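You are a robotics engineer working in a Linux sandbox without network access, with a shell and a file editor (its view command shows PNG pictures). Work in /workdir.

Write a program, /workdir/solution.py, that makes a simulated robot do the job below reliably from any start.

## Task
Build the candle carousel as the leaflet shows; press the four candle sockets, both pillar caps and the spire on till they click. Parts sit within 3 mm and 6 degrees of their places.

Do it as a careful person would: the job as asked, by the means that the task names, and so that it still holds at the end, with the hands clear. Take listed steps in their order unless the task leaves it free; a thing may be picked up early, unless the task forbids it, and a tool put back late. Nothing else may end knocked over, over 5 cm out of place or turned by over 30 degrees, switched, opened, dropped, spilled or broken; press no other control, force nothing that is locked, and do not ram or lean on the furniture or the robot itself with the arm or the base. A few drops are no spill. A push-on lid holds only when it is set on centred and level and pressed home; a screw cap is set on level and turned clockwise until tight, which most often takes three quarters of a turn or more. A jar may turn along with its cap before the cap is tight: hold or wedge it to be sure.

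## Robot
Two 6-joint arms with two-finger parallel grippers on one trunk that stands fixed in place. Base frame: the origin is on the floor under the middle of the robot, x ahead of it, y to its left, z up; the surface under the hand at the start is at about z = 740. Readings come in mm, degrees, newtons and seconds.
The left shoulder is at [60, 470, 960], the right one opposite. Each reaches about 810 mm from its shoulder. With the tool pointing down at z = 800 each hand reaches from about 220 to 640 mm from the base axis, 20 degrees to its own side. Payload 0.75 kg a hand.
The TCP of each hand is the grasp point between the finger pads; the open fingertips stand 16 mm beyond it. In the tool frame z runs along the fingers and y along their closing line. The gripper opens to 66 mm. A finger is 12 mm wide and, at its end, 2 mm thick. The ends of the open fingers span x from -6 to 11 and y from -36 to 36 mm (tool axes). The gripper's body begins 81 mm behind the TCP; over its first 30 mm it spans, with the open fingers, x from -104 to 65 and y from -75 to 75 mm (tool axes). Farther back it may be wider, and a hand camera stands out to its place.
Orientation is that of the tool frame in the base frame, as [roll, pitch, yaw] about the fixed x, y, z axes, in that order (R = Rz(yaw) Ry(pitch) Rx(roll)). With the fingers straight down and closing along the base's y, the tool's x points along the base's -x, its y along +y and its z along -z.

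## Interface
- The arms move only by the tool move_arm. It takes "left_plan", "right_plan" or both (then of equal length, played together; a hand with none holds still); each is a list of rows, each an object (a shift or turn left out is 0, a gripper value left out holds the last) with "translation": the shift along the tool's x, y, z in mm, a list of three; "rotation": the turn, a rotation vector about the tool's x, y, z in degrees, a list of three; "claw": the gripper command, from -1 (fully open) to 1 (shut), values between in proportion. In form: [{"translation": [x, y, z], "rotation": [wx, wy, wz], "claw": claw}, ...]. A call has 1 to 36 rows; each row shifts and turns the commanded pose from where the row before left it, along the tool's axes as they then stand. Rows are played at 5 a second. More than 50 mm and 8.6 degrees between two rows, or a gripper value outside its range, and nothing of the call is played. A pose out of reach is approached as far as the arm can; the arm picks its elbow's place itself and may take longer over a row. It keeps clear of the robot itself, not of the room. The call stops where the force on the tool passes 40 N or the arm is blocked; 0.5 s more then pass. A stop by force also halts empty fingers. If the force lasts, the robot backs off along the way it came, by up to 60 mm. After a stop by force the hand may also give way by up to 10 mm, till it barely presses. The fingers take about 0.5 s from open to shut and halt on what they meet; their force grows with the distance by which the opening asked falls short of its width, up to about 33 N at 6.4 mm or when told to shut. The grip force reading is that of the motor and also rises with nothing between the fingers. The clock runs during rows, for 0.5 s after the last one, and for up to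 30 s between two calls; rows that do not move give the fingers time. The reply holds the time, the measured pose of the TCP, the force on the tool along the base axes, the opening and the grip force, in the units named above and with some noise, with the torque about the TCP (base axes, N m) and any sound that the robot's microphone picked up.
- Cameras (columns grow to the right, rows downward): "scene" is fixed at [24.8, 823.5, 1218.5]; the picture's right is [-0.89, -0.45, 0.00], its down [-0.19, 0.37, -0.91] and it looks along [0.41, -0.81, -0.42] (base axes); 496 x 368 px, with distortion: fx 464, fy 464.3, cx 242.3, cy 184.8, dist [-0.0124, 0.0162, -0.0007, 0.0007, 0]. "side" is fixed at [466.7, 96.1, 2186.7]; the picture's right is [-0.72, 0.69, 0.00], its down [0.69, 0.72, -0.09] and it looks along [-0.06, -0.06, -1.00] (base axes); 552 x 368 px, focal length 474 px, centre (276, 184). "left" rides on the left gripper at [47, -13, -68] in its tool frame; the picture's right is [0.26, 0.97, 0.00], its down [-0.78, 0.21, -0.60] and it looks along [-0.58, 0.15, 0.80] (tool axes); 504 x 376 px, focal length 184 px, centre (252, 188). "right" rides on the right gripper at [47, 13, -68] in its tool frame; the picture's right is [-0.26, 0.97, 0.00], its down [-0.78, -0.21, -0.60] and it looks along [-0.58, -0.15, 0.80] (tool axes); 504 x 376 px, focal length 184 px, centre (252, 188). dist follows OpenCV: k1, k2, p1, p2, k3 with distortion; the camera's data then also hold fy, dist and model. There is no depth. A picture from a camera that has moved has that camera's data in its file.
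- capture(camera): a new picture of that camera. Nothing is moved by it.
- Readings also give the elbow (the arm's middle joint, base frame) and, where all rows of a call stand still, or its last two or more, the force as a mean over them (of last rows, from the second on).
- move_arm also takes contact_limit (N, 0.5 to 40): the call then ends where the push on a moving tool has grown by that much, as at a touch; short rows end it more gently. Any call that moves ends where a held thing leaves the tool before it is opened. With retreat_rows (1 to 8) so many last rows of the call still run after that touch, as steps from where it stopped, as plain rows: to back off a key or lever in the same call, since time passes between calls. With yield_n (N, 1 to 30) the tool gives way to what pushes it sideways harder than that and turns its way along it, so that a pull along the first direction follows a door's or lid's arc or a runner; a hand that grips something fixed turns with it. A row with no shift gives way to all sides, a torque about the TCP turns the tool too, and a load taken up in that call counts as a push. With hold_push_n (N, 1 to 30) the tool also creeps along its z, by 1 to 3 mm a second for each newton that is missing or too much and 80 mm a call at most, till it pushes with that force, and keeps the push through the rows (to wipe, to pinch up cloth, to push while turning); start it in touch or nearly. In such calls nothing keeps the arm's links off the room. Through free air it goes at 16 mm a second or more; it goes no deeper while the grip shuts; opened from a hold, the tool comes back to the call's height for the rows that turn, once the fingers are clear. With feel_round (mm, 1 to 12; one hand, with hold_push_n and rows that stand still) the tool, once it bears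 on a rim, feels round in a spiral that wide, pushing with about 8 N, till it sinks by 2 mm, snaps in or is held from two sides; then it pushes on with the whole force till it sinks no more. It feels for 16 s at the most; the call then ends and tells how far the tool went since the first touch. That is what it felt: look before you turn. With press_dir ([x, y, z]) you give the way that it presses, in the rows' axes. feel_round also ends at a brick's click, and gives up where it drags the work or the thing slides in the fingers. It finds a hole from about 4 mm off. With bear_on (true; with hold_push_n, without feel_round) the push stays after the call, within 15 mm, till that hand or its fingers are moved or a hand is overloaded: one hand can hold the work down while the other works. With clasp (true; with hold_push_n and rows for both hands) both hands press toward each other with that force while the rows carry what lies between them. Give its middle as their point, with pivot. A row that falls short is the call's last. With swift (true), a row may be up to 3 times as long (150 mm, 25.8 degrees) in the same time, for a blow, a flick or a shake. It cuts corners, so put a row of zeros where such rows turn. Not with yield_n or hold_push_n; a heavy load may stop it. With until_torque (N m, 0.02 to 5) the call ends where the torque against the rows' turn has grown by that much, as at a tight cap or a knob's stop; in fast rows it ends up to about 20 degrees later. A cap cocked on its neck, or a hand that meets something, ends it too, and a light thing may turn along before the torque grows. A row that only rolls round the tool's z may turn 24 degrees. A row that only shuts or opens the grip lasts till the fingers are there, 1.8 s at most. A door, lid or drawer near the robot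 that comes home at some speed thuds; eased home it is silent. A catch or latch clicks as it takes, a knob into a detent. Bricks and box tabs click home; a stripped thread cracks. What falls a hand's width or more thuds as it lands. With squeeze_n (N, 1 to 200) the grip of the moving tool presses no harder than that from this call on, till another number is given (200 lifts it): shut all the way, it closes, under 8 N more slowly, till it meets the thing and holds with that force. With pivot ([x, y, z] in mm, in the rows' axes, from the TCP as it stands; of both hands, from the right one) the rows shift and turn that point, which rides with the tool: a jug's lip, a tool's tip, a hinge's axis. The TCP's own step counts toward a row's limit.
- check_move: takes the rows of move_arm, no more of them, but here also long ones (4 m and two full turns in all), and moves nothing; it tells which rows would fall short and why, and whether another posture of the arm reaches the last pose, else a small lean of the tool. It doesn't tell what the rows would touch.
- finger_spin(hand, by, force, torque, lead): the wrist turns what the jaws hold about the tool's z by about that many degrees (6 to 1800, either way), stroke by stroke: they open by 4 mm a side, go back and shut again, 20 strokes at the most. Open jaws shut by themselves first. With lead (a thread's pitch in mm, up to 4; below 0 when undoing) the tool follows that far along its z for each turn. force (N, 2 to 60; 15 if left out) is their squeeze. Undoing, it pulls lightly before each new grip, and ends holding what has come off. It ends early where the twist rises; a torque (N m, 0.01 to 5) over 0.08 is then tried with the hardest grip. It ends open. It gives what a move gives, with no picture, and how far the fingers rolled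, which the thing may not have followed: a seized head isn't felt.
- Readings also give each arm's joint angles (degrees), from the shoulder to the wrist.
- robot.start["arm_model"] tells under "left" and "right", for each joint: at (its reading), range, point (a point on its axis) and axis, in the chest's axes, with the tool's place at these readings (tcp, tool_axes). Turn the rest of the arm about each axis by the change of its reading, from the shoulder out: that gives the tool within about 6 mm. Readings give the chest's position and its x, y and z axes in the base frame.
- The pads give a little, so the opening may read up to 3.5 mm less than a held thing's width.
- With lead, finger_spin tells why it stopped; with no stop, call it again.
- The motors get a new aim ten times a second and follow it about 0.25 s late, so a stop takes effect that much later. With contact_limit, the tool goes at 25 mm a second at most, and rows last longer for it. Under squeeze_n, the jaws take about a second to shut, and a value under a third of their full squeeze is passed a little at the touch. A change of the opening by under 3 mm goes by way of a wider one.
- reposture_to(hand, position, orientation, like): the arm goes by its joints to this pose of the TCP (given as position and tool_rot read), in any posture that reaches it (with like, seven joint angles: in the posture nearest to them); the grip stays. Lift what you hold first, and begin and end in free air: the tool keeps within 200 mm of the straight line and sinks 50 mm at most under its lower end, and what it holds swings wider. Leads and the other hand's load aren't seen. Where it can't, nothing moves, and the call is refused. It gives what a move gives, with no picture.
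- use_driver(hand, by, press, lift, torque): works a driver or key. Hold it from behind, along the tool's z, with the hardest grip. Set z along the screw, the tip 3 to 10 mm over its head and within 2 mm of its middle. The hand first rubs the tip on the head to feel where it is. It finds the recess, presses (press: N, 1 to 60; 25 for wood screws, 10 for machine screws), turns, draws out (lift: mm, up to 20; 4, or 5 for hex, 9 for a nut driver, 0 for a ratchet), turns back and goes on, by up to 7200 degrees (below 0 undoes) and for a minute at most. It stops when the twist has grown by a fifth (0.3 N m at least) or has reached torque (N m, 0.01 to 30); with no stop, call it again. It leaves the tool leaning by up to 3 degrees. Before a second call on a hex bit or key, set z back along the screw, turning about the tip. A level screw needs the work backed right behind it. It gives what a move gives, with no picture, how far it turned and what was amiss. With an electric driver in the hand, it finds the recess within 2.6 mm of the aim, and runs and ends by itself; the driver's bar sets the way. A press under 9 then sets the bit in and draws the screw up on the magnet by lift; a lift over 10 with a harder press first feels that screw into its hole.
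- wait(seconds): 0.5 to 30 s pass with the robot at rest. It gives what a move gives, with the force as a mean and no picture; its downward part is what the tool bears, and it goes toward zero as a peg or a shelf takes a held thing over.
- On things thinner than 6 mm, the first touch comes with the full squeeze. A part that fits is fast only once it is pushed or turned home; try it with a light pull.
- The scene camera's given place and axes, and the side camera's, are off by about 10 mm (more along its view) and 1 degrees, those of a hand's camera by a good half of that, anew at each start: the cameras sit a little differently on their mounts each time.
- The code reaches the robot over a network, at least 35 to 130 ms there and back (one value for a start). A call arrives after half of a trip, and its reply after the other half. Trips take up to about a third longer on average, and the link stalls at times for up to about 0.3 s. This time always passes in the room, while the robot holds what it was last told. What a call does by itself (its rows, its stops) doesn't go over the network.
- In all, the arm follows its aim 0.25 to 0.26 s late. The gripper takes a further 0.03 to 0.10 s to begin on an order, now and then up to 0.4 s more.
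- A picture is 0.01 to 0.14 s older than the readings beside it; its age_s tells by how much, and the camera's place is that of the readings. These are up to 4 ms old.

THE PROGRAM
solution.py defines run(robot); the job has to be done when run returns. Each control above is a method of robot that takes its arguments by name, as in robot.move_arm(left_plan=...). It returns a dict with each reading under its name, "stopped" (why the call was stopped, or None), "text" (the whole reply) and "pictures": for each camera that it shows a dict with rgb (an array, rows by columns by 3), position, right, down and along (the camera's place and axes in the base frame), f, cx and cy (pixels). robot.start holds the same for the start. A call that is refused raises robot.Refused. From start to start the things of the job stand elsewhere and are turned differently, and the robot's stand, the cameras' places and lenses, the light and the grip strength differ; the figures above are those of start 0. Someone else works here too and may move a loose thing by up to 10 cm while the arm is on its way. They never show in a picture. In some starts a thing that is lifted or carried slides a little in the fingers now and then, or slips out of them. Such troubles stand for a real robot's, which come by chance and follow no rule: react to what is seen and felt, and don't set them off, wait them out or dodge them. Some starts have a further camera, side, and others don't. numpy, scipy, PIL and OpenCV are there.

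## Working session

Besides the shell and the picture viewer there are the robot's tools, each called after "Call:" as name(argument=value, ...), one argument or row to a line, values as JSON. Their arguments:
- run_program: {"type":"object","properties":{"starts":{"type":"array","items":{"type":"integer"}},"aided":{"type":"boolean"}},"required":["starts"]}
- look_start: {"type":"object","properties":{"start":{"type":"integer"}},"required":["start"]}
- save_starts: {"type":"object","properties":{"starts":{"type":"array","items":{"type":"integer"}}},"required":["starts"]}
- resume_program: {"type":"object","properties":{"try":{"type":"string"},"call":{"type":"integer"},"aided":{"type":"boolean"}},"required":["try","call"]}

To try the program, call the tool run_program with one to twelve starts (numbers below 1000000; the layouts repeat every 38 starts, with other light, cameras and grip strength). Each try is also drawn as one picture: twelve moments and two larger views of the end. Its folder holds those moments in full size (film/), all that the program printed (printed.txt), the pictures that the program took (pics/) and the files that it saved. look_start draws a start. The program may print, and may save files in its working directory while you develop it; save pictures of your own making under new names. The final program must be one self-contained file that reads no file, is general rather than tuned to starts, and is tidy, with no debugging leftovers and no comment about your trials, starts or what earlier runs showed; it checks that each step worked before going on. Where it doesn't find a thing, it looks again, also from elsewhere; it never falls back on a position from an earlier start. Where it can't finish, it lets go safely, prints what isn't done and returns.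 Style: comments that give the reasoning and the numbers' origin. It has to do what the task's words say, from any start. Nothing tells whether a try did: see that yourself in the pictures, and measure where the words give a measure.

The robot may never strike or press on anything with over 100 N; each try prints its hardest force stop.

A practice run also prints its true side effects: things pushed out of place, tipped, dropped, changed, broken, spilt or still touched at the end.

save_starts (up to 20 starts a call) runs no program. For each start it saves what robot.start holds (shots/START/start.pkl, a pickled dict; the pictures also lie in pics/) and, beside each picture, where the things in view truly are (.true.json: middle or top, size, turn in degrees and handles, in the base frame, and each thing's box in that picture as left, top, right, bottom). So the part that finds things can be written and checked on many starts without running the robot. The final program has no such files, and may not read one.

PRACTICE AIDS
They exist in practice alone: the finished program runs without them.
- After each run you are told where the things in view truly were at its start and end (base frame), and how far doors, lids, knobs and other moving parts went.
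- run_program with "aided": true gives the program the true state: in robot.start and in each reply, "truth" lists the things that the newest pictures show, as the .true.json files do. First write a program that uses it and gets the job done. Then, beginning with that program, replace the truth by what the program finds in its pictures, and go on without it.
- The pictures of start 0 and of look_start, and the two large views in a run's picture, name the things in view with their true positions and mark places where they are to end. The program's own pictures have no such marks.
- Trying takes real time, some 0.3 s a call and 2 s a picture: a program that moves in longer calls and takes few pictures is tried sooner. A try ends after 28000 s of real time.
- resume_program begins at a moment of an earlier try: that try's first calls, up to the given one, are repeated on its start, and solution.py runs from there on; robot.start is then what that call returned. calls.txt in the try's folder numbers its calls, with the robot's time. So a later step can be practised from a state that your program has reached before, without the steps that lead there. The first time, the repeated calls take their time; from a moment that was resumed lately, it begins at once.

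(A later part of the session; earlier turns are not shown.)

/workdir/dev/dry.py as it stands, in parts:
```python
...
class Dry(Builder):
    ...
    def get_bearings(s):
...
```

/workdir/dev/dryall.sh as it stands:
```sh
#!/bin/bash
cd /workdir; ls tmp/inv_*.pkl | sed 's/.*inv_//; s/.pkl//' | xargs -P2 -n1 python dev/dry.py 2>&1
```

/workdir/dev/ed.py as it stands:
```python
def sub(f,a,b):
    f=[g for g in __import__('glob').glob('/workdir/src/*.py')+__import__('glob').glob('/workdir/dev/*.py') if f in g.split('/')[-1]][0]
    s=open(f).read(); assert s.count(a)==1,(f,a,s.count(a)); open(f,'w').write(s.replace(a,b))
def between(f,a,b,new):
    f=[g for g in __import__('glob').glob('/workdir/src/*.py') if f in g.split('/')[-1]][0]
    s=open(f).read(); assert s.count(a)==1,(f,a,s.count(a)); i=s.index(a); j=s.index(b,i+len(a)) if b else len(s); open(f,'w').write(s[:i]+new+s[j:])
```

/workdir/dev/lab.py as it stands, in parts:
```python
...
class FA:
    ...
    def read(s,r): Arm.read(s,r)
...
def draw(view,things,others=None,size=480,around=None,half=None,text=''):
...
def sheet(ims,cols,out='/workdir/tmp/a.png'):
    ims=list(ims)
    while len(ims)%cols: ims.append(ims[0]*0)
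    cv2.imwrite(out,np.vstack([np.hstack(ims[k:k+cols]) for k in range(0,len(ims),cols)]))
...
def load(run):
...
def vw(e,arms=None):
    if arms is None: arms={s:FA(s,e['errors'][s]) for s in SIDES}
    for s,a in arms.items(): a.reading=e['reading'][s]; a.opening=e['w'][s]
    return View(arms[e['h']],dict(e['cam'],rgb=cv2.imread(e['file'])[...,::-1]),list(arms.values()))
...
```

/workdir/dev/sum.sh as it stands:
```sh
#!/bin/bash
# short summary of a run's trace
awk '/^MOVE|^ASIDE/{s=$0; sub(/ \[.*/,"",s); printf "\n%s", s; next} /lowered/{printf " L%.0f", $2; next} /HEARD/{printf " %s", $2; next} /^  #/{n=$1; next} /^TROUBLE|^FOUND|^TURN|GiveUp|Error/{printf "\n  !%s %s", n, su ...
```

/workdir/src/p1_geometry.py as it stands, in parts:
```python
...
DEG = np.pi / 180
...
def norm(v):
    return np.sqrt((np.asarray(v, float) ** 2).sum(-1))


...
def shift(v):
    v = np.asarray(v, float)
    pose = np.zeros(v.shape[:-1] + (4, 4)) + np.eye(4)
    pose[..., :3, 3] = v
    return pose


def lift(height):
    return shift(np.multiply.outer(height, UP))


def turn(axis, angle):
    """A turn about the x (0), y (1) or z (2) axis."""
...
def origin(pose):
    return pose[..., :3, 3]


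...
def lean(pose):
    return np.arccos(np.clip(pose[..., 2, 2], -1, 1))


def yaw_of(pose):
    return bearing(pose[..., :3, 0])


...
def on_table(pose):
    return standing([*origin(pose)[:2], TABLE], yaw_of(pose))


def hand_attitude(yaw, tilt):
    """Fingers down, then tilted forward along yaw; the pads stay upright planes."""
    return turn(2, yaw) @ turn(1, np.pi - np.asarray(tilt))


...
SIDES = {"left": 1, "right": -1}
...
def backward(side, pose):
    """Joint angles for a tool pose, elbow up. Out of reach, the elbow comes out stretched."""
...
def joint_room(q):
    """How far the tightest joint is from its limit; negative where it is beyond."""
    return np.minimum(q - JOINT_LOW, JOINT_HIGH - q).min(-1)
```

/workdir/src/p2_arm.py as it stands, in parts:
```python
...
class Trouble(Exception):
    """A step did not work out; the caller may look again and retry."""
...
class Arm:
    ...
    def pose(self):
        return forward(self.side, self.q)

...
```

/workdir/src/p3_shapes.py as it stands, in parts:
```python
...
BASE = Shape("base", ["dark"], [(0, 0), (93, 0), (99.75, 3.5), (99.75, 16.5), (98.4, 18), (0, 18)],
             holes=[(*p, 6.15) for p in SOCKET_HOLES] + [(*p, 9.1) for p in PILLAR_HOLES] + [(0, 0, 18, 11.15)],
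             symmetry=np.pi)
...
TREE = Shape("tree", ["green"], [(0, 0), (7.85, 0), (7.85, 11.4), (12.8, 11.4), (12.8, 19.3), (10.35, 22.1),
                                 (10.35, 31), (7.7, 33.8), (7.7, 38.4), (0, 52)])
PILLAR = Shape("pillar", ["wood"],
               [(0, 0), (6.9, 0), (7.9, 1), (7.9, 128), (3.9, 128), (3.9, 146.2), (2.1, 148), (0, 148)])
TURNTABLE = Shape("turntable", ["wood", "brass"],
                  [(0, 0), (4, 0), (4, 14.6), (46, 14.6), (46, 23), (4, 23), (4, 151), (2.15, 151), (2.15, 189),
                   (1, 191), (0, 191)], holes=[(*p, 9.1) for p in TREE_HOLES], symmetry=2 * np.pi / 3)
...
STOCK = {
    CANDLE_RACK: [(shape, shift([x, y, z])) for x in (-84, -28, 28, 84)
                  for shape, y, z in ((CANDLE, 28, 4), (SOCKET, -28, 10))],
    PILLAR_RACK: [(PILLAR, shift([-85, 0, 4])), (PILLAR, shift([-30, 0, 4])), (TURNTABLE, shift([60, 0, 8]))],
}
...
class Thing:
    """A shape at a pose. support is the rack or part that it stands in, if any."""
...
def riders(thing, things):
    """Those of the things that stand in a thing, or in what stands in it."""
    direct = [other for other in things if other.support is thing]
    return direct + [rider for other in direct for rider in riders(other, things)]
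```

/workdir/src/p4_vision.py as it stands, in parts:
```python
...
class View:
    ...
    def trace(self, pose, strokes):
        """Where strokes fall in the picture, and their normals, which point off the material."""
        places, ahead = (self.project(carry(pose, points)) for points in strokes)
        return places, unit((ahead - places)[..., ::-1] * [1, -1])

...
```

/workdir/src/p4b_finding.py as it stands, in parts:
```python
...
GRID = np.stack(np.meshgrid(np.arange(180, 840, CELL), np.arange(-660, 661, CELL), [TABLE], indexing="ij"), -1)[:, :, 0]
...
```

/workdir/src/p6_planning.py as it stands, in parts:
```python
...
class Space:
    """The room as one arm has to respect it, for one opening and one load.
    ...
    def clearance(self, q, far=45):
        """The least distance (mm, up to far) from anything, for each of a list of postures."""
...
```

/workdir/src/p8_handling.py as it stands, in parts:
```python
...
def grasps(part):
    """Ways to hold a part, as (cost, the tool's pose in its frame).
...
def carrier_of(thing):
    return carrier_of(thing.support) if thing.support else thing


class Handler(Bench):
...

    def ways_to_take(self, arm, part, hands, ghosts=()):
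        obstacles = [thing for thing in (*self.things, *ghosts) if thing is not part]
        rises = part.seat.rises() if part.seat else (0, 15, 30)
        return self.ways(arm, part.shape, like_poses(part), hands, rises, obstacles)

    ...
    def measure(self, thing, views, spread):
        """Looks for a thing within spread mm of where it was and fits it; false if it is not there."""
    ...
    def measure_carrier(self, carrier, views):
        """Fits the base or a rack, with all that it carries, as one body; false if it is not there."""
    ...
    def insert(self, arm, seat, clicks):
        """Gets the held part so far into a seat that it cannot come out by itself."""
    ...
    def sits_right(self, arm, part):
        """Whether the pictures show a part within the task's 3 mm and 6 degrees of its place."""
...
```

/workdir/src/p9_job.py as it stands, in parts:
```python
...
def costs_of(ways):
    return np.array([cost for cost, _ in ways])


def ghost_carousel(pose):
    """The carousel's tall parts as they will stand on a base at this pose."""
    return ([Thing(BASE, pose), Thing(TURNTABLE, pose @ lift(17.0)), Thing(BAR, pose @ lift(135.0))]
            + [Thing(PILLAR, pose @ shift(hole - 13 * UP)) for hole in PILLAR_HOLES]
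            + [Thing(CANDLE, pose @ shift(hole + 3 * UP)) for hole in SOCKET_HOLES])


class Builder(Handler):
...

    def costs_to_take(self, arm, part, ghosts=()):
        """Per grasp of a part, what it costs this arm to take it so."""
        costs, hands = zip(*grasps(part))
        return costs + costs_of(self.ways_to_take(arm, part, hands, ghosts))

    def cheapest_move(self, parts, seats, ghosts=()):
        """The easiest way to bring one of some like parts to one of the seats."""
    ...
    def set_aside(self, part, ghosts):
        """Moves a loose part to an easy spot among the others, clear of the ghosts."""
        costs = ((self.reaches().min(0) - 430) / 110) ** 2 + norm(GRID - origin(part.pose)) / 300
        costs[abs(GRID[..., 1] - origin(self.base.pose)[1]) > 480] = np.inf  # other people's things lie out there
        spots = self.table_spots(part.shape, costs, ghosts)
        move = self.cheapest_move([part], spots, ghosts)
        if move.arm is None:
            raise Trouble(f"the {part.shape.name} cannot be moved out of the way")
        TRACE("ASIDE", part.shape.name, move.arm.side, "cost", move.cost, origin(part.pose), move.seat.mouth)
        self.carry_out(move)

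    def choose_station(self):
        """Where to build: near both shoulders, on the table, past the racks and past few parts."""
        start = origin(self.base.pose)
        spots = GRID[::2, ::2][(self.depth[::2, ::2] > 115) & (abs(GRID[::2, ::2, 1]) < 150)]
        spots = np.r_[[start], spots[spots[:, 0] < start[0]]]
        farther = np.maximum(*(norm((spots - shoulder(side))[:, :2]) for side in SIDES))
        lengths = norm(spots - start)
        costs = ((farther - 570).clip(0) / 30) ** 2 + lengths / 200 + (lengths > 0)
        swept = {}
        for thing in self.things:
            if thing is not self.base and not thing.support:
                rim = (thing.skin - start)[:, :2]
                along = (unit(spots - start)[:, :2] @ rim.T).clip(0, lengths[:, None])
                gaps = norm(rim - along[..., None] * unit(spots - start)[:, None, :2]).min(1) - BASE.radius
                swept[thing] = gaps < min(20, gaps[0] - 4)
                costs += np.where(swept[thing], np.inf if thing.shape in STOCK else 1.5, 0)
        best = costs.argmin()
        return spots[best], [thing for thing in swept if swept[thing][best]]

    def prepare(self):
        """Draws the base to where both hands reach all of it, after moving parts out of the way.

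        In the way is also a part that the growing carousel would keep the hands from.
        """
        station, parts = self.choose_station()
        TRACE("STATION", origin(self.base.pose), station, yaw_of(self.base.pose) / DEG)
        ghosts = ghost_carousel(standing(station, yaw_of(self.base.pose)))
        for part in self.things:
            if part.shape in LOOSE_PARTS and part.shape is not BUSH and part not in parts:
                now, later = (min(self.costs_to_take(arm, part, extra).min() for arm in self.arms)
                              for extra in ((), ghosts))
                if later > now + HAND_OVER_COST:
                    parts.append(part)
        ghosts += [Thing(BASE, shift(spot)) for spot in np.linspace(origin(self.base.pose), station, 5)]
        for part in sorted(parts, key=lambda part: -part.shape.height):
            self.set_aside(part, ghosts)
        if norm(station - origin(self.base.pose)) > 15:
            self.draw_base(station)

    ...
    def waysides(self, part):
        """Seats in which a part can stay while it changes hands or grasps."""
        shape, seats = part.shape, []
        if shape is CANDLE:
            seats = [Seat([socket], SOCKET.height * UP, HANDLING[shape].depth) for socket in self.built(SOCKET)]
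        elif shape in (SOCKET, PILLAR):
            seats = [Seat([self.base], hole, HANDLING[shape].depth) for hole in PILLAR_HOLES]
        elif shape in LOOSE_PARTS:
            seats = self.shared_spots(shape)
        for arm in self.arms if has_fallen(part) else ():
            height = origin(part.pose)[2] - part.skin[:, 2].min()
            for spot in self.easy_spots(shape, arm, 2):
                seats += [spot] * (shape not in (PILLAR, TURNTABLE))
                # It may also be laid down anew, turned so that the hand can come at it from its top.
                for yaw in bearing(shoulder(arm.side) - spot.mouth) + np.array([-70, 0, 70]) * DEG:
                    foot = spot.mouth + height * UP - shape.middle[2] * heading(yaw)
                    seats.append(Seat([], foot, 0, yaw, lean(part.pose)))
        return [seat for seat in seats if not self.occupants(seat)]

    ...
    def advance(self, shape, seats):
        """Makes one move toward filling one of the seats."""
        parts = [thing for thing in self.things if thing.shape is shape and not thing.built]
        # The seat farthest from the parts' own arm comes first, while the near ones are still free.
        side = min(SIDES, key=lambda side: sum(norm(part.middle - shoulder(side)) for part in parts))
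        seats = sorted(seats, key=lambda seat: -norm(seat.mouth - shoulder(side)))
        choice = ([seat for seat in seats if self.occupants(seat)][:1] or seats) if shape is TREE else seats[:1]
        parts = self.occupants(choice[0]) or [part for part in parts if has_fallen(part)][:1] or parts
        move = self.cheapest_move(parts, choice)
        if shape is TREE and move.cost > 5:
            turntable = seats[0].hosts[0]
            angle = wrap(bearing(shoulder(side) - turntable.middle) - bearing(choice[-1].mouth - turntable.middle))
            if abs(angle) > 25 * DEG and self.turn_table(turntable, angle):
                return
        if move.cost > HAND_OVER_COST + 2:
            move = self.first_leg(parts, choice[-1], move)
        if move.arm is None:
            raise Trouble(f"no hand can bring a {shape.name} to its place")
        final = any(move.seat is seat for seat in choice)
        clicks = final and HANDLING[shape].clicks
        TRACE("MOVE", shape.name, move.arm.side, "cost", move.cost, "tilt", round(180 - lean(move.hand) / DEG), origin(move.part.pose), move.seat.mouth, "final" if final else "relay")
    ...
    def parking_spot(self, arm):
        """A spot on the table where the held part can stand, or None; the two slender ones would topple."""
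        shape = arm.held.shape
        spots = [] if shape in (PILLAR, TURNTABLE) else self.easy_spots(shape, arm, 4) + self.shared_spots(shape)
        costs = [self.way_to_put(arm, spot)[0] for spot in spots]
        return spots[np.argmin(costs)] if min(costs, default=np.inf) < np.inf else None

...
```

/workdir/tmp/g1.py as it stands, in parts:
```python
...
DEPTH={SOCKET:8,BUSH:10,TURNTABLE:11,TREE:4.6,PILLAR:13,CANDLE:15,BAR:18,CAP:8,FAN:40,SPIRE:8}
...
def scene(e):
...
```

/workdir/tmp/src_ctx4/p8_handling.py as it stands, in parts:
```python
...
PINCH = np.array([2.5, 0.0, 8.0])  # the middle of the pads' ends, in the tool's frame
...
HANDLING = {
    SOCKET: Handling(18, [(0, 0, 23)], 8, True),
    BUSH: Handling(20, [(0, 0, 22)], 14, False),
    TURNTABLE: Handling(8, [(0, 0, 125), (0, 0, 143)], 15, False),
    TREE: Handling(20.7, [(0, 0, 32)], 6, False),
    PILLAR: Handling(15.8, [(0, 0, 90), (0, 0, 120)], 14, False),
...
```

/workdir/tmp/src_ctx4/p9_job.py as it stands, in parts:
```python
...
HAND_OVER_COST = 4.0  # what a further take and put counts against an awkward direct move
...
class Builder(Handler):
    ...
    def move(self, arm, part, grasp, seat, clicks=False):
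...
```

View /workdir/tmp/a.png

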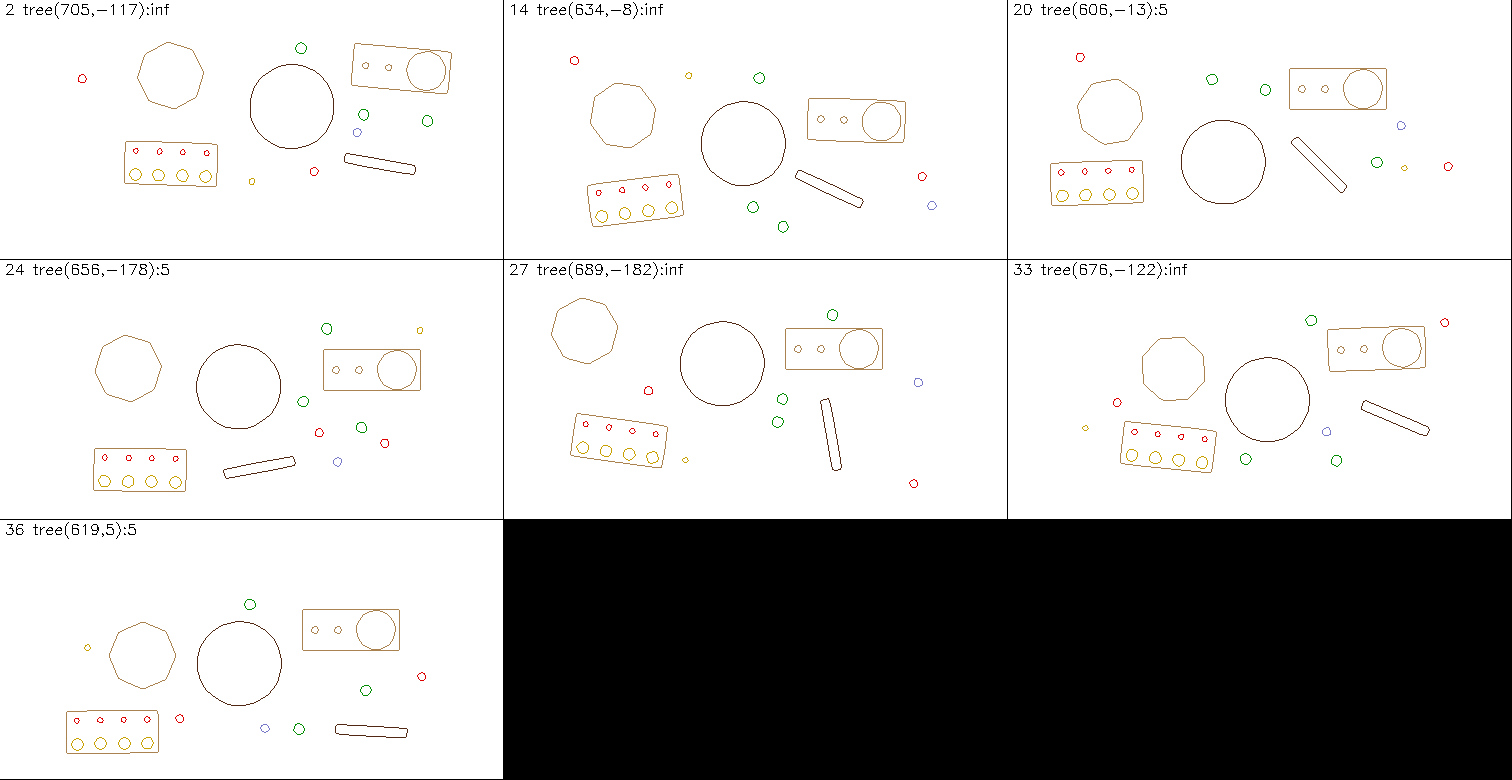

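```bash
cd /workdir && python - <<'EOF'
import sys; sys.path.insert(0,'/workdir/dev')
from dry import *
for s,xy in ((33,(676,-122)),(27,(689,-182)),(2,(705,-117))):
  d=Dry(f'syn_{s}'); d.get_bearings()
  t=min(d.things,key=lambda t:norm(origin(t.pose)[:2]-xy)); print(s,[origin(p.pose)[:2] for p in d.things if p.shape is PILLAR])
  sp=Space('right',37,[o for o in d.things if o is not t and o.shape not in (BASE,TURNTABLE)])
  for tilt in (30,38,46,54,62,70):
    out=[]
    for yaw in range(-40,100,5):
        p=t.pose@turn(2,yaw*DEG-yaw_of(t.pose))@lift(32.)@hand_attitude(0,tilt*DEG)@shift(-PINCH)
        q=backward('right',lift(np.array([0,15,30.]))@p)
        if joint_room(q).min()>0: out.append('%d:%.0f'%(yaw,sp.clearance(q).min()))
    print(' ',tilt,' '.join(out))
EOF
```

```text
33 [array([ 605.94, -193.09]), array([ 607.86, -248.05])]
  30 
  38 15:-5 20:-2 25:-7 30:-14 35:-21 40:-28 45:-32
  46 0:-12 5:-14 10:-14 15:-11 20:-8 25:-11 30:-19 35:-27 40:-31 45:-35 50:-32 55:-29
  54 0:-12 5:-14 10:-14 15:-14 45:-28 50:-27 55:-27 60:-37
  62 0:-9 5:-14 10:-14 15:-14 40:-22 45:-22 50:-22 55:-29 60:-35
  70 5:-11 10:-14 15:-14 20:-14 40:-22 45:-22 50:-22 55:-29
27 [array([ 608., -100.]), array([ 608., -155.])]
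  30 15:-7 20:-11 25:-14 30:-13 35:-13
  38 -5:-22 0:-17 5:-12 10:-13 15:-14 20:-14 25:-14 30:-14 35:-14 40:-10 45:-5 50:-1 55:2
  46 -10:-25 -5:-21 0:-15 5:-14 10:-14 15:-14 20:-14 25:-14 30:-13 35:-10 40:-6 45:-2 50:3 55:7 60:12
  54 -15:-22 -10:-20 -5:-14 0:-14 5:-14 10:-14 40:-1 45:4 50:7 55:7 60:7
  62 -10:-19 -5:-14 0:-14 5:-14 10:-14 15:-13 35:-7 40:-7 45:-7 50:-7 55:-7 60:-7
  70 -10:-16 -5:-14 0:-14 5:-13 10:-11 15:-8 35:-7 40:-7 45:-7 50:-7 55:-7 60:-7
2 [array([ 663.64, -270.55]), array([ 658.84, -325.34])]
  30 
  38 
  46 
  54 15:25 20:25 40:16
  62 15:11 40:11 45:11
  70 20:-3 35:-3 40:-3
```

```bash
cd /workdir && python - <<'EOF'
import sys; sys.path.insert(0,'dev')
from ed import *
sub('p8',"""    def ways_to_take(self, arm, part, hands, ghosts=()):
        obstacles = [thing for thing in (*self.things, *ghosts) if thing is not part]
""","""    def ways_to_take(self, arm, part, hands, things=None):
        obstacles = [thing for thing in things or self.things if thing is not part]
""")
sub('p9',"""    def costs_to_take(self, arm, part, ghosts=()):
        \"\"\"Per grasp of a part, what it costs this arm to take it so.\"\"\"
        costs, hands = zip(*grasps(part))
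        return costs + costs_of(self.ways_to_take(arm, part, hands, ghosts))
""","""    def costs_to_take(self, arm, part, things=None):
        \"\"\"Per grasp of a part, what it costs this arm to take it so from among the things.\"\"\"
        costs, hands = zip(*grasps(part))
        return costs + costs_of(self.ways_to_take(arm, part, hands, things))

    def least_cost_to_take(self, part, things=None):
        return min(self.costs_to_take(arm, part, things).min() for arm in self.arms)
""")
sub('p9',"""                now, later = (min(self.costs_to_take(arm, part, extra).min() for arm in self.arms)
                              for extra in ((), ghosts))
                if later > now + HAND_OVER_COST:
""","""                if self.least_cost_to_take(part, self.things + ghosts) > self.least_cost_to_take(part) + HAND_OVER_COST:
""")
sub('p9',"""        costs[abs(GRID[..., 1] - origin(self.base.pose)[1]) > 480] = np.inf  # other people's things lie out there
""","""        costs += part.shape.height / 60 * (200 / norm(GRID - ghosts[0].middle)) ** 2
        costs[abs(GRID[..., 1]) > 480] = np.inf  # other people's things lie out there
""")
sub('p9',"""among the others, clear of the ghosts.\"\"\"""","""among the others, clear of the carousel's ghosts.\"\"\"""")
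sub('p9',"""    def choose_station(self):
""","""    def uncover(self, part):
        \"\"\"Sets aside one of the other parts that keep both hands from this one.\"\"\"
        left = list(self.things)
        for other in sorted(left, key=lambda other: norm(other.middle - part.middle))[1:]:
            if other.shape in HANDLING and other.shape is not TURNTABLE and not other.built:
                left.remove(other)
                if self.least_cost_to_take(part, left) < np.inf:
                    nearer = min(map(shoulder, SIDES), key=lambda place: norm(place - part.middle))
                    lane = [Thing(BASE, on_table(shift(spot))) for spot in np.linspace(nearer, part.middle, 8)]
                    return self.set_aside(other, ghost_carousel(self.base.pose) + lane)
        raise Trouble(f"a {part.shape.name} is out of reach")

    def choose_station(self):
""")
sub('p9',"""        move = self.cheapest_move(parts, choice)
        if shape is TREE""","""        move = self.cheapest_move(parts, choice)
        if move.arm is None and min(map(self.least_cost_to_take, parts)) == np.inf:
            self.uncover(parts[0])
            return
        if shape is TREE""")
sub('p9',"""        \"\"\"A spot on the table where the held part can stand, or None; the two slender ones would topple.\"\"\"""","""        \"\"\"A spot on the table where the held part can stand, or None; the turntable would topple.\"\"\"""")
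sub('p9',"spots = [] if shape in (PILLAR, TURNTABLE) else","spots = [] if shape is TURNTABLE else")
sub('p9',"seats += [spot] * (shape not in (PILLAR, TURNTABLE))","seats += [spot] * (shape is not TURNTABLE)")
EOF
time dev/dryall.sh > tmp/d1.txt; cat tmp/d1.txt | sed 's/| cpu/|/; s/ [a-z]\{3\}[LR][0-5] / /g; s/ [a-z]\{3\}[LR][0-5] / /g;  s/ [a-z]\{3\}[LR][0-5] / /g'
```

```text
start3 (488,12)->(452,4) y77 treR5 turn110/-109 pilR6 canL6 | 12 rows 946s
start7 (602,71)->(452,36) y-88 aside:tre2 aside:spi2 aside:cap2 view185/2.7 canL2~ fanL1 | 15 rows 1068s
0 (442,23)->(396,-4) y178 treR5 treR6 canR6 canL7 | 14 rows 920s
1 (470,-70)->(380,-4) y-87 view194/5.3 treR6 canR8 spiR2 | 14 rows 926s
10 (552,92)->(412,4) y-93 aside:tre1 aside:tre1 treR5 canL2~ fanL2 | 15 rows 1041s
11 (526,81)->(404,12) y-89 aside:cap2 aside:bar2 treL5 turn120/136 canL2~ fanL2 | 15 rows 1054s
12 (549,13)->(412,4) y-104 aside:cap2 treL5 turn120/-116 pilR6 canL2~ fanL2 | 14 rows 1003s
13 (555,79)->(420,4) y-91 aside:tre2 aside:bus2 aside:bar2 treR5 turn120/133 canL2~ fanL2 | 15 rows 1068s
14 (478,30)->(388,28) y-90 aside:tre2 treR5 treR15 view291/0.0 canL7 spiL2 | 15 rows 955s
15 (446,80)->(380,20) y-98 treL5 turn30/27 canL2~ barR6 | 15 rows 984s
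16 (531,51)->(380,4) y3 aside:tre1 aside:tre2 treL5 turn100/-96 canL2~ canR6 canL8 | 16 rows 1036s
17 (480,113)->(380,12) y-90 aside:tre2 aside:tre2 treR5 turn90/-86 treL6 canL2~ fanL1 | 16 rows 1062s
18 (455,124)->(428,4) y-89 aside:spi2 aside:cap2 treR6 turn110/158 turn50/48 treL6 canL2~ fanL2 | 16 rows 1100s
19 (412,-28)->(388,-12) y-175 view200/2.7 turn120/125 canR6 | 14 rows 912s
2 (566,-95)->(460,-44) y-91 aside:spi2 aside:cap2 view231/2.7 turn120/127 treR13 canR8 spiL3 | 14 rows 972s
20 (434,87)->(420,4) y-17 aside:tre8 aside:bar2 treR5 canL4~ barR2~ barR6 | 19 rows 1075s
21 (522,83)->(380,4) y-105 aside:tre1 aside:bus2 treL5 turn50/46 canL2~ fanL2 | 20 rows 1073s
22 (524,35)->(444,4) y-99 treR5 turn100/-99 canL2~ fanL2 | 16 rows 976s
23 (508,33)->(380,4) y-97 aside:bar2 treR5 turn120/126 treR6 canR7 spiL3 | 16 rows 971s
24 (518,32)->(380,4) y80 aside:bar2 treR5 turn120/126 treR6~ canR6 spiR1 | 17 rows 1003s
25 (612,89)->(460,4) y9 aside:tre1 aside:cap1 turn120/-120 turn120/-120 canL2~ canL9 | 16 rows 1052s
26 (546,-67)->(524,-4) y-90 aside:fan2 turn90/-94 turn90/-124 turn30/-34 treR7 pilR6 canR6 canL6 barR5~ | 18 rows 1090s
27 (573,80)->(380,4) y177 aside:tre2 aside:tre2 treR5 turn120/136 treR8 canL6~ canL6 | 19 rows 1060s
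28 (474,1)->(396,-4) y-92 treR5 turn120/135 canR7 spiR4 | 17 rows 950s
29 (519,-67)->(428,-52) y-93 aside:cap2 treR5 turn120/129 treR6 canR6 spiL3 | 17 rows 949s
3 (493,9)->(452,-4) y-104 treR5 turn110/-110 pilR6 canL6 | 16 rows 952s
30 (529,161)->(380,36) y-178 treL5 canL6 spiR2 | 18 rows 935s
31 (569,49)->(380,4) y6 aside:tre2 aside:cap2 treR5 turn100/-96 canL2~ canL9 | 33 rows 1051s
32 (538,56)->(428,4) y8 treR4 canL2~ canL8 | 19 rows 945s
33 (487,-18)->(404,-20) y-89 aside:tre1 view209/2.7 aside:pil1 turn120/-117 treR6 view298/0.0 canR8 spiL3 | 20 rows 1021s
34 (508,8)->(388,4) y-87 aside:tre2 aside:spi2 turn110/-114 turn120/-124 canR6 spiL2 | 19 rows 1060s
35 (580,145)->(468,-4) y96 aside:tre2 aside:bar6 socL6 treR5 canL2~ fanL2 | 18 rows 1033s
36 (478,30)->(388,4) y-90 aside:bus2 view192/2.7 turn100/-96 treL7 canL2~ fanL2 | 20 rows 1032s
37 (515,48)->(420,12) y-84 aside:tre2 treR5 turn120/-116 barR4 | 19 rows 1002s
4 (393,28)->(393,28) y-89 treL5 canL2~ fanL2 | 19 rows 922s
5 (549,61)->(412,4) y-85 aside:tre2 aside:bar2 view166/2.7 treR6 canL2~ fanL2 spiR7 | 22 rows 1021s
6 (556,120)->(412,4) y-73 aside:tre2 aside:tre1 aside:spi2 view195/2.7 canL6 spiR2 | 19 rows 1011s
7 (603,75)->(452,36) y-88 aside:tre2 aside:spi2 treL5 turn110/-107 canL2~ fanL1 | 20 rows 1069s
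8 (534,96)->(436,4) y-90 aside:tre1 aside:spi2 aside:cap2 aside:bus2 treR5 turn110/-178 canL2~ fanL2 | 21 rows 1130s
9 (480,-7)->(444,-4) y-87 turn110/-109 turn120/139 canR9 view201/3.3 | 18 rows 998s
real	6m3.060s
user	11m43.605s
sys	0m1.923s
```

```bash
cd /workdir && cat tmp/g1.py; grep -v inch runs/014_start12/trace.txt | sed -n '/MOVE bush/,/MOVE turnt/p' | cut -c1-150
```

```text
import sys,re; sys.path.insert(0,'/workdir/dev')
from lab import *
DEPTH={SOCKET:8,BUSH:10,TURNTABLE:11,TREE:4.6,PILLAR:13,CANDLE:15,BAR:18,CAP:8,FAN:40,SPIRE:8}
def pairs(run):
    """(pic index of first view, part name, seat mouth, what followed)"""
    out=[]; n=None
    for l in open(f'/workdir/runs/{run}/trace.txt'):
        B=re.findall(r'\[([-\d. ]+)\]',l)
        if l.startswith('MOVE'): name=re.match(r'MOVE (.*) (left|right)',l).group(1); mouth=np.array(B[-1].split(),float); mv=len(out)
        if l.startswith('  #'): n=int(l.split()[0][1:])
        if l.startswith('   gauge'): out.append([n-1,name,mouth,None,mv])
        if l.startswith('  lowered') and out: out[-1][3]=float(l.split()[1])
    return out
def scene(e):
    T=things_of(e); base=T[0]; base.pose=on_table(base.pose)
    held=[T[g[0]] for g in e['grip'].values() if g]
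    def put(shape,hosts,local):
        s=Seat(hosts,local,DEPTH[shape]); c=[t for t in T if t.shape is shape and t not in held and norm(origin(t.pose)-s.home)<16]
        if c: t=c[0]; t.pose=standing(s.home,yaw_of(t.pose) if s.yaw is None else s.yaw); t.seat=s; t.support=hosts[0] if len(hosts)==1 else base
        return c[:1]
    so=sum((put(SOCKET,[base],h) for h in SOCKET_HOLES),[]); bu=put(BUSH,[base],18*UP); tt=bu and put(TURNTABLE,bu,20*UP)
    pi=sum((put(PILLAR,[base],h) for h in PILLAR_HOLES),[])
    for s in so: put(CANDLE,[s],26*UP)
    for p in pi: put(CAP,[p],148*UP)
    if len(pi)==2: put(BAR,pi,148*UP)
    if tt:
        for h in TREE_HOLES: put(TREE,tt,h)
        put(FAN,tt,191*UP)
    return T,held
def seat_for(T,shape,mouth):
    B=lambda s:[t for t in T if t.shape is s and t.seat]
    o={SOCKET:[(T[:1],h) for h in SOCKET_HOLES],BUSH:[(T[:1],18*UP)],TURNTABLE:[(B(BUSH),20*UP)],TREE:[(B(TURNTABLE),h) for h in TREE_HOLES],PILLAR:[(T[:1],h) for h in PILLAR_HOLES],
       CANDLE:[([s],26*UP) for s in B(SOCKET)],BAR:[(B(PILLAR),148*UP)],CAP:[([s],148*UP) for s in B(PILLAR)],FAN:[(B(TURNTABLE),191*UP)],SPIRE:[(B(FAN),40*UP)]}[shape]
    return min((Seat(h,l,DEPTH[shape]) for h,l in o),key=lambda s:norm(s.mouth-mouth))
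def gauge(T,part,seat,V):
    base=T[0]
    c0=fit({base:(base.pose,18*UP,[4,4,2,.3*DEG,.3*DEG,2*DEG])},V,T,(6,4,2),(1.5,.25),whole=True)[0]
    m0=seat.mouth
    pinched=np.array(HANDLING[part.shape].pinches[0]); expected=part.pose
    sc=search(part,V,T,np.r_[[3]*3,[4*DEG]*3],pivot=pinched)
    d={part:(expected,pinched,[3,3,3,5*DEG,5*DEG,5*DEG*bool(part.shape.symmetry)])}
    for h in seat.hosts:
        d[h]=(h.pose,0*UP,[.7,.7,.5,.5*DEG,.5*DEG,20*DEG*bool(h.shape.symmetry)])
    c=fit(d,V,T,(3,2,1.5))[0]
    return np.r_[c0,c],m0
if __name__=='__main__':
    run=sys.argv[1]; L=load(run); ims=[]; np.set_printoptions(precision=1)
    for n,name,mouth,low,mv in pairs(run):
        if not any(k in name for k in sys.argv[2].split(',')): continue
        T,held=scene(L[n])
        if not held: continue
        part=held[0]; V=[vw(L[n]),vw(L[n+1])]; seat=seat_for(T,part.shape,mouth)
        if part.shape is BAR and origin(part.pose)[2]>935: seat=seat_for(T,FAN,mouth)
        p1=V[1].pose.copy(); t=time.time(); c,m0=gauge(T,part,seat,V)
        old=things_of(L[n+2]); om=np.mean([carry(old[T.index(h)].pose,seat.local) for h in seat.hosts],0)
        s=L[n]['h']; g=L[n+2]['grip'][s]; of=origin(forward(s,L[n]['reading'][s]+L[n]['errors'][s][:6])@g[1])-origin(part.pose) if g else ''
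        print(n,name[-6:],low,(c*100).astype(int),'mouth',seat.mouth,'vs group',seat.mouth-m0,'old',om-seat.mouth,of,'v1',carry(V[1].pose@inverse(p1),seat.mouth)-seat.mouth,'%.1fs'%(time.time()-t))
        ims+=[draw(v,[part]+seat.hosts,T,size=240,around=seat.mouth+4*UP,half=26*v.focal/norm(seat.mouth-origin(v.pose)),text='%d %s'%(n,low)) for v in V]
    sheet(ims[:24],6)
MOVE bush right cost 1.24 grasp 1 [479.6 -268.1 739.4] [408.2 2.3 758.3] final
  viewpoint right 1.18 158.22 0.00
  travel left [380.0 470.0 1000.0] gap 16.51 miss [0.7 0.7 -0.7 -0.1 -0.3 0.1] t 589.00
  travel right [458.3 -293.9 810.3] gap 38.20 miss [-1.0 0.1 1.3 -0.1 0.4 -0.1] t 594.90
  #84 right
   measure bush 0.41 [0.0 1.6 0.1]
   fit bush [0.1 0.2 -0.1 0.0 0.0 -0.0] [79.3]
  travel right [480.5 -266.0 791.7] gap 29.26 miss [-0.9 -2.0 0.6 -0.2 0.4 -0.1] t 599.40
  #85 right
   measure bush 0.45 [-0.5 -0.4 0.3]
   fit bush [0.2 0.1 -0.4 -0.1 -0.0 0.0] [80.7]
  shut 18.70 [-0.2 0.5 0.5] moved [0.4 0.1 -0.2]
  travel right [409.0 3.2 795.5] gap 14.98 miss [0.4 0.7 3.4 0.3 0.0 -0.0] t 616.90
  viewpoint left 3.30 210.79 0.00
  travel left [454.6 134.5 823.1] gap 21.59 miss [-0.1 -0.2 3.9 -0.2 -0.1 -0.3] t 622.40
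  #86 left
  #87 right
  #88 left
   fit base [0.6 0.5 1.3 -0.3 0.0 -0.1] [91.2]
   fit bush [-0.1 0.1 0.1 0.0 0.3 0.4] [95.4]
   gauge 0.57 off [-1.0 -1.5 16.9] lean 0.19 [np.float64(0.1)]
  #89 right
  #90 left
   fit base [-0.6 -0.6 -1.3 0.2 0.1 0.0] [91.6]
   fit bush [-0.1 0.1 0.1 0.3 0.0 -0.0] [94.8]
   gauge 0.55 off [1.3 1.3 20.0] lean 0.51 [np.float64(0.2)]
  lowered 10.17 of 14 [0.5 0.8 -10.2] False
  #91 right
  #92 left
   fit base [0.0 0.6 0.1 -0.3 -0.2 -0.1] [89.7]
   fit bush [0.1 0.0 -0.3 -0.6 -0.1 -3.8] [91.3]
   gauge 0.55 off [0.3 -0.0 4.2] lean 0.57 [np.float64(0.3)]
PLACED bush [0.3 -0.0 4.2] 0.57 t 648.90 truth [412.0, 2.0] z [748.0, 768.0] tilt 0
STATE 341 real 1019.98 cpu 25.54
MOVE turntable right cost 0.62 grasp 2 [636.9 -320.5 751.9] [408.6 2.7 768.7] final
```

```bash
cd /workdir && cat > tmp/g2.py <<'EOF'
import sys; sys.path.insert(0,'/workdir/tmp')
from g1 import *
import lab, g1
g1.DEPTH[TREE]=6
LOG=[]; lab.TRACE=lambda *a: LOG.append(a)
class H(Handler):
    def __init__(s,e):
        s.things,held=scene(e); s.base=s.things[0]; s.arms=[FA(x,e['errors'][x]) for x in SIDES]; s.A={a.side:a for a in s.arms}
        for t in s.things: t.built=bool(t.seat)
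        for t in s.things:
            if t.shape in STOCK:
                for o in s.things:
                    if not o.support and any(o.shape is sh and norm(origin(o.pose-t.pose@sl))<12 for sh,sl in STOCK[t.shape]): o.support=t
        for a in s.arms:
            a.reading=e['reading'][a.side]
            if e['grip'][a.side]: a.held=s.things[e['grip'][a.side][0]]; a.grip=e['grip'][a.side][1]; a.held.pose=a.pose@a.grip
    def picture(s,arm): return vw([e for e in s.pair if e['h']==arm.side][0],s.A)
    def watch(s,*a): pass
run=sys.argv[1]; L=load(run); n=0; last=None; out=''
for l in open(f'/workdir/runs/{run}/trace.txt'):
    B=re.findall(r'\[([-\d. ]+)\]',l)
    if l.startswith('MOVE'):
        print(out); name=re.match(r'MOVE (.*) (left|right)',l); side=name.group(2); name=name.group(1); mouth=np.array(B[-1].split(),float); src=np.array(B[0].split(),float); out=name[-6:]; last=1
    if l.startswith('  #'): n=int(l.split()[0][1:])
    if l.startswith('  shut') and last:
        for k in (n-1,n):
            h=H(L[k]); part=min([t for t in h.things if t.shape.name==name],key=lambda t:norm(origin(t.pose)-src)); v=vw(L[k],h.A); LOG.clear()
            if k<n:
                if part.support: ok=h.measure_carrier(carrier_of(part),[v]); out+=' carrier %.2f'%LOG[-1][-1]
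            else: ok=h.measure(part,[v],9); out+=' grab %s %.2f %.2f |'%('' if ok else 'FAIL',LOG[-1][2],LOG[-1][4])
    if l.startswith('PLACED'):
        h=H(L[n]); h.pair=L[n-1:n+1]; part=min([t for t in h.things if t.shape.name==name],key=lambda t:norm((origin(t.pose)-mouth)[:2])); LOG.clear()
        if part.seat:
            part.built=False
            try: ok=h.sits_right(h.A[side],part)
            except Lost: ok='LOST'
            out+=' sits %s c%.2f %s off %s lean %.1f'%(ok,LOG[0][-1],LOG[-1][2].round() if ok!='LOST' else '',(origin(part.pose)-part.seat.home).round(1),lean(part.pose)/DEG)
print(out)
EOF
(python tmp/g2.py 014_start12 > tmp/o1.txt 2>&1 &) ; python tmp/g2.py 014_start7; sleep 5; cat tmp/o1.txt
```

```text
socket carrier 0.71 grab  0.55 0.87 | sits True c0.83 [87. 94.] off [-0.3 -0.4  1.1] lean 4.4
socket carrier 0.88 grab  0.55 0.93 | sits True c0.90 [93. 92.] off [-0.3  0.2  0.2] lean 0.1
socket carrier 0.82 grab  0.52 0.94 | sits True c0.87 [88. 96.] off [-0.3  0.2  0.5] lean 0.5
socket carrier 0.78 grab  0.57 0.95 | sits True c0.85 [92. 97.] off [-0.2  0.3  1.1] lean 3.1
bush grab  0.46 0.84 | sits True c0.77 [88. 91.] off [ 0.2 -0.1  0.1] lean 0.4
ntable carrier 0.87 grab  0.71 0.95 | sits True c0.73 [82. 60.] off [ 0.3  0.1 -0. ] lean 0.5
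tree grab  0.58 0.93 | sits True c0.73 [84. 90.] off [0.5 0.2 0.4] lean 0.7
tree grab  0.55 0.94 | sits True c0.72 [84. 89.] off [-0.4  0.1  0.4] lean 0.6
tree grab  0.57 0.96 | sits True c0.71 [85. 86.] off [1.5 0.8 0.9] lean 1.7
pillar carrier 0.88 grab  0.37 0.87 | sits True c0.67 [83. 92.] off [ 0.5  0.  -0.2] lean 0.2
pillar carrier 0.89 grab  0.37 0.83 | sits True c0.73 [86. 95.] off [-0.1 -0.4  0.1] lean 0.1
candle carrier 0.77 grab  0.52 0.87 | sits True c0.75 [74. 83.] off [-0.2  0.5 -1.4] lean 2.5
candle carrier 0.81 grab  0.56 0.82 | sits True c0.72 [86. 89.] off [ 0.9  0.1 -0.3] lean 2.6
candle carrier 0.80 grab  0.58 0.86 | sits True c0.69 [84. 82.] off [ 0.6 -1.1 -1.4] lean 1.0
candle carrier 0.80 grab  0.62 0.86 | sits True c0.69 [85. 87.] off [ 0.1 -0.1 -0.3] lean 0.5
candle carrier 0.84 grab  0.49 0.84 | sits True c0.71 [79. 80.] off [-0.6 -1.3 -1.5] lean 1.6
ss bar grab  0.70 0.93 | sits True c0.76 [84. 83. 87.] off [-0.2  0.3 -0.4] lean 1.5
ar cap grab  0.68 0.94 | sits True c0.74 [88. 88.] off [ 0.2 -0.1  0.5] lean 1.2
ar cap grab  0.56 0.95 | sits True c0.73 [85. 93.] off [ 0.5 -0.9  1.3] lean 0.2
fan grab  0.65 0.83 | sits True c0.80 [80. 82.] off [ 0.  -0.4 -0.1] lean 0.3
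spire grab  0.55 0.93 |

socket carrier 0.75 grab  0.54 0.84 | sits True c0.82 [89. 97.] off [-0.4  0.3  1.1] lean 3.8
socket carrier 0.79 grab  0.50 0.97 | sits True c0.86 [85. 97.] off [-0.1  0.1 -0. ] lean 0.4
socket carrier 0.78 grab  0.51 0.96 | sits True c0.95 [95. 98.] off [-0.2  0.2  0.1] lean 0.4
socket carrier 0.82 grab  0.48 0.85 | sits True c0.88 [91. 98.] off [0.1 0.3 0.6] lean 2.2
bush grab  0.44 0.83 | sits True c0.78 [89. 92.] off [ 0.1 -0.2  0.2] lean 0.1
ntable carrier 0.86 grab  0.78 0.97 | sits True c0.85 [92.  0.] off [ 0.4  0.4 -0.2] lean 0.2
tree grab  0.52 0.93 | sits True c0.74 [90. 91.] off [0.4 0.3 0.2] lean 0.7
tree grab  0.62 0.93 | sits False c0.73 [93. 76.] off [-1.   5.3  0.6] lean 0.7
tree grab  0.62 0.96 | sits True c0.71 [82. 91.] off [-0.3  0.2  0.1] lean 0.2
pillar carrier 0.90 grab  0.43 0.91 | sits True c0.84 [85. 92.] off [ 0.4 -0.   1.6] lean 0.2
pillar carrier 0.93 grab  0.47 0.89 | sits True c0.86 [91. 94.] off [ 0.2 -0.3  2.4] lean 0.3
candle carrier 0.81 grab  0.53 0.88 | sits True c0.82 [80. 89.] off [-0.7 -0.5 -1.5] lean 2.3
candle carrier 0.82 grab  0.45 0.91 | sits True c0.81 [90. 91.] off [ 0.2 -0.2 -0.6] lean 1.6
candle carrier 0.86 grab  0.51 0.86 | sits True c0.76 [91. 87.] off [-0.1  0.  -0.5] lean 0.7
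candle carrier 0.81 grab  0.54 0.87 | sits True c0.82 [86. 91.] off [ 0.8  1.  -1.1] lean 1.4
candle carrier 0.58 grab  0.53 0.85 | sits True c0.64 [76. 70.] off [-1.7 -0.4 -1.5] lean 2.2
ss bar grab  0.65 0.97 | sits False c0.71 [52. 81. 90.] off [ 2.6 -0.8  3.5] lean 4.4
ar cap grab  0.69 0.94 | sits True c0.83 [80. 94.] off [ 0.1 -0.3 -0.4] lean 1.2
ar cap grab  0.59 0.94 | sits True c0.80 [90. 87.] off [ 1.2  0.  -0.6] lean 3.5
fan grab  0.60 0.86 | sits LOST c0.33  off [-0. -0.  0.] lean 0.0
spire grab  0.63 0.94 |
```

```bash
cd /workdir && for s in 12 7 3; do python - <<EOF
import sys; sys.path.insert(0,'/workdir/dev')
from lab import *
L=load('014_start$s'); last=None; o=[]
for n,e in enumerate(L):
    for t in e['truth'] or []:
        if t['name']=='turntable' and t['yaw']!=last: last=t['yaw']; o.append('%d:%.0f'%(n,last))
print(' '.join(o))
EOF
done; dev/sum.sh 014_start12 | grep -i "tree\|bar\|fan" | cut -c1-200
```

```text
0:-89 95:-51 100:-52 102:-53 113:-60 119:-67 125:-76 134:-87 145:-82 287:-83 296:-84
0:-91 96:-56 110:-60 112:-71 119:-73 126:-68 261:-69
0:-87 75:-53 80:-55 84:-53 87:-54 89:-53 103:-62 110:-70 117:-66 232:-65 243:-64 249:-65 274:-66
MOVE tree left cost 3.65 grasp 4 L1 L2 L9 #126 [0.2 0.3 0.1] 0.63 t 847.10  z [774.0, 826.0] tilt 0
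MOVE tree right cost 3.94 grasp 4 L9 #135 [-1.1 3.2 -1.1] 1.00 t 913.10  z [774.0, 826.0] tilt 0
MOVE tree right cost 4.33 grasp 5 L7 #146 [-0.5 0.1 -0.1] 0.24 t 973.30  z [774.0, 826.0] tilt 0
MOVE cross bar right cost 2.74 grasp 1 L2 L2 L36 L12 #249 [2.4 0.3 6.7] 1.87 t 1631.60  z [874.0, 905.0] tilt 7
MOVE fan left cost 1.07 grasp 2 L3 L3 L2 L2
  !#286 TROUBLE the fan does not go in t 1867.10 L2 L42 #297 [0.6 -0.8 -0.4] 0.27 t 1930.00  z [908.0, 940.0] tilt 0
```

```bash
cd /workdir && cat > tmp/g3.py <<'EOF'
import sys; sys.path.insert(0,'/workdir/tmp')
src=open('/workdir/tmp/g2.py').read().split('run=sys.argv')[0]; exec(src)
L=load(sys.argv[1]); ims=[]
for n in map(int,sys.argv[2:]):
    h=H(L[n]); V=[vw(L[k],h.A) for k in (n-1,n)]; LOG.clear(); print(origin(h.base.pose),[t['centre'] for t in L[n]['truth'] if 'base' in t['name']])
    print(h.measure_carrier(h.base,V),LOG)
    ims+=[draw(v,[h.base]+riders(h.base,h.things),h.things,size=500,around=(252,188),half=200) for v in V]
sheet(ims,2)
EOF
python tmp/g3.py 014_start12 297
```

```text
[409.09   1.37 740.  ] [[412.0, 1.0, 749.0]]
False [('   carrier', array([ 0.33,  0.1 , -0.  , -0.09, -0.21, -0.84]), np.float64(0.32754688414913796)), ('   carrier', array([ 1.34,  0.82, -0.18, -0.18, -0.76, -2.38]), np.float64(0.30141210846784616)), ('   carrier', array([ 0.28,  0.07,  0.04, -0.11, -0.23, -0.81]), np.float64(0.32284436204940387))]
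```

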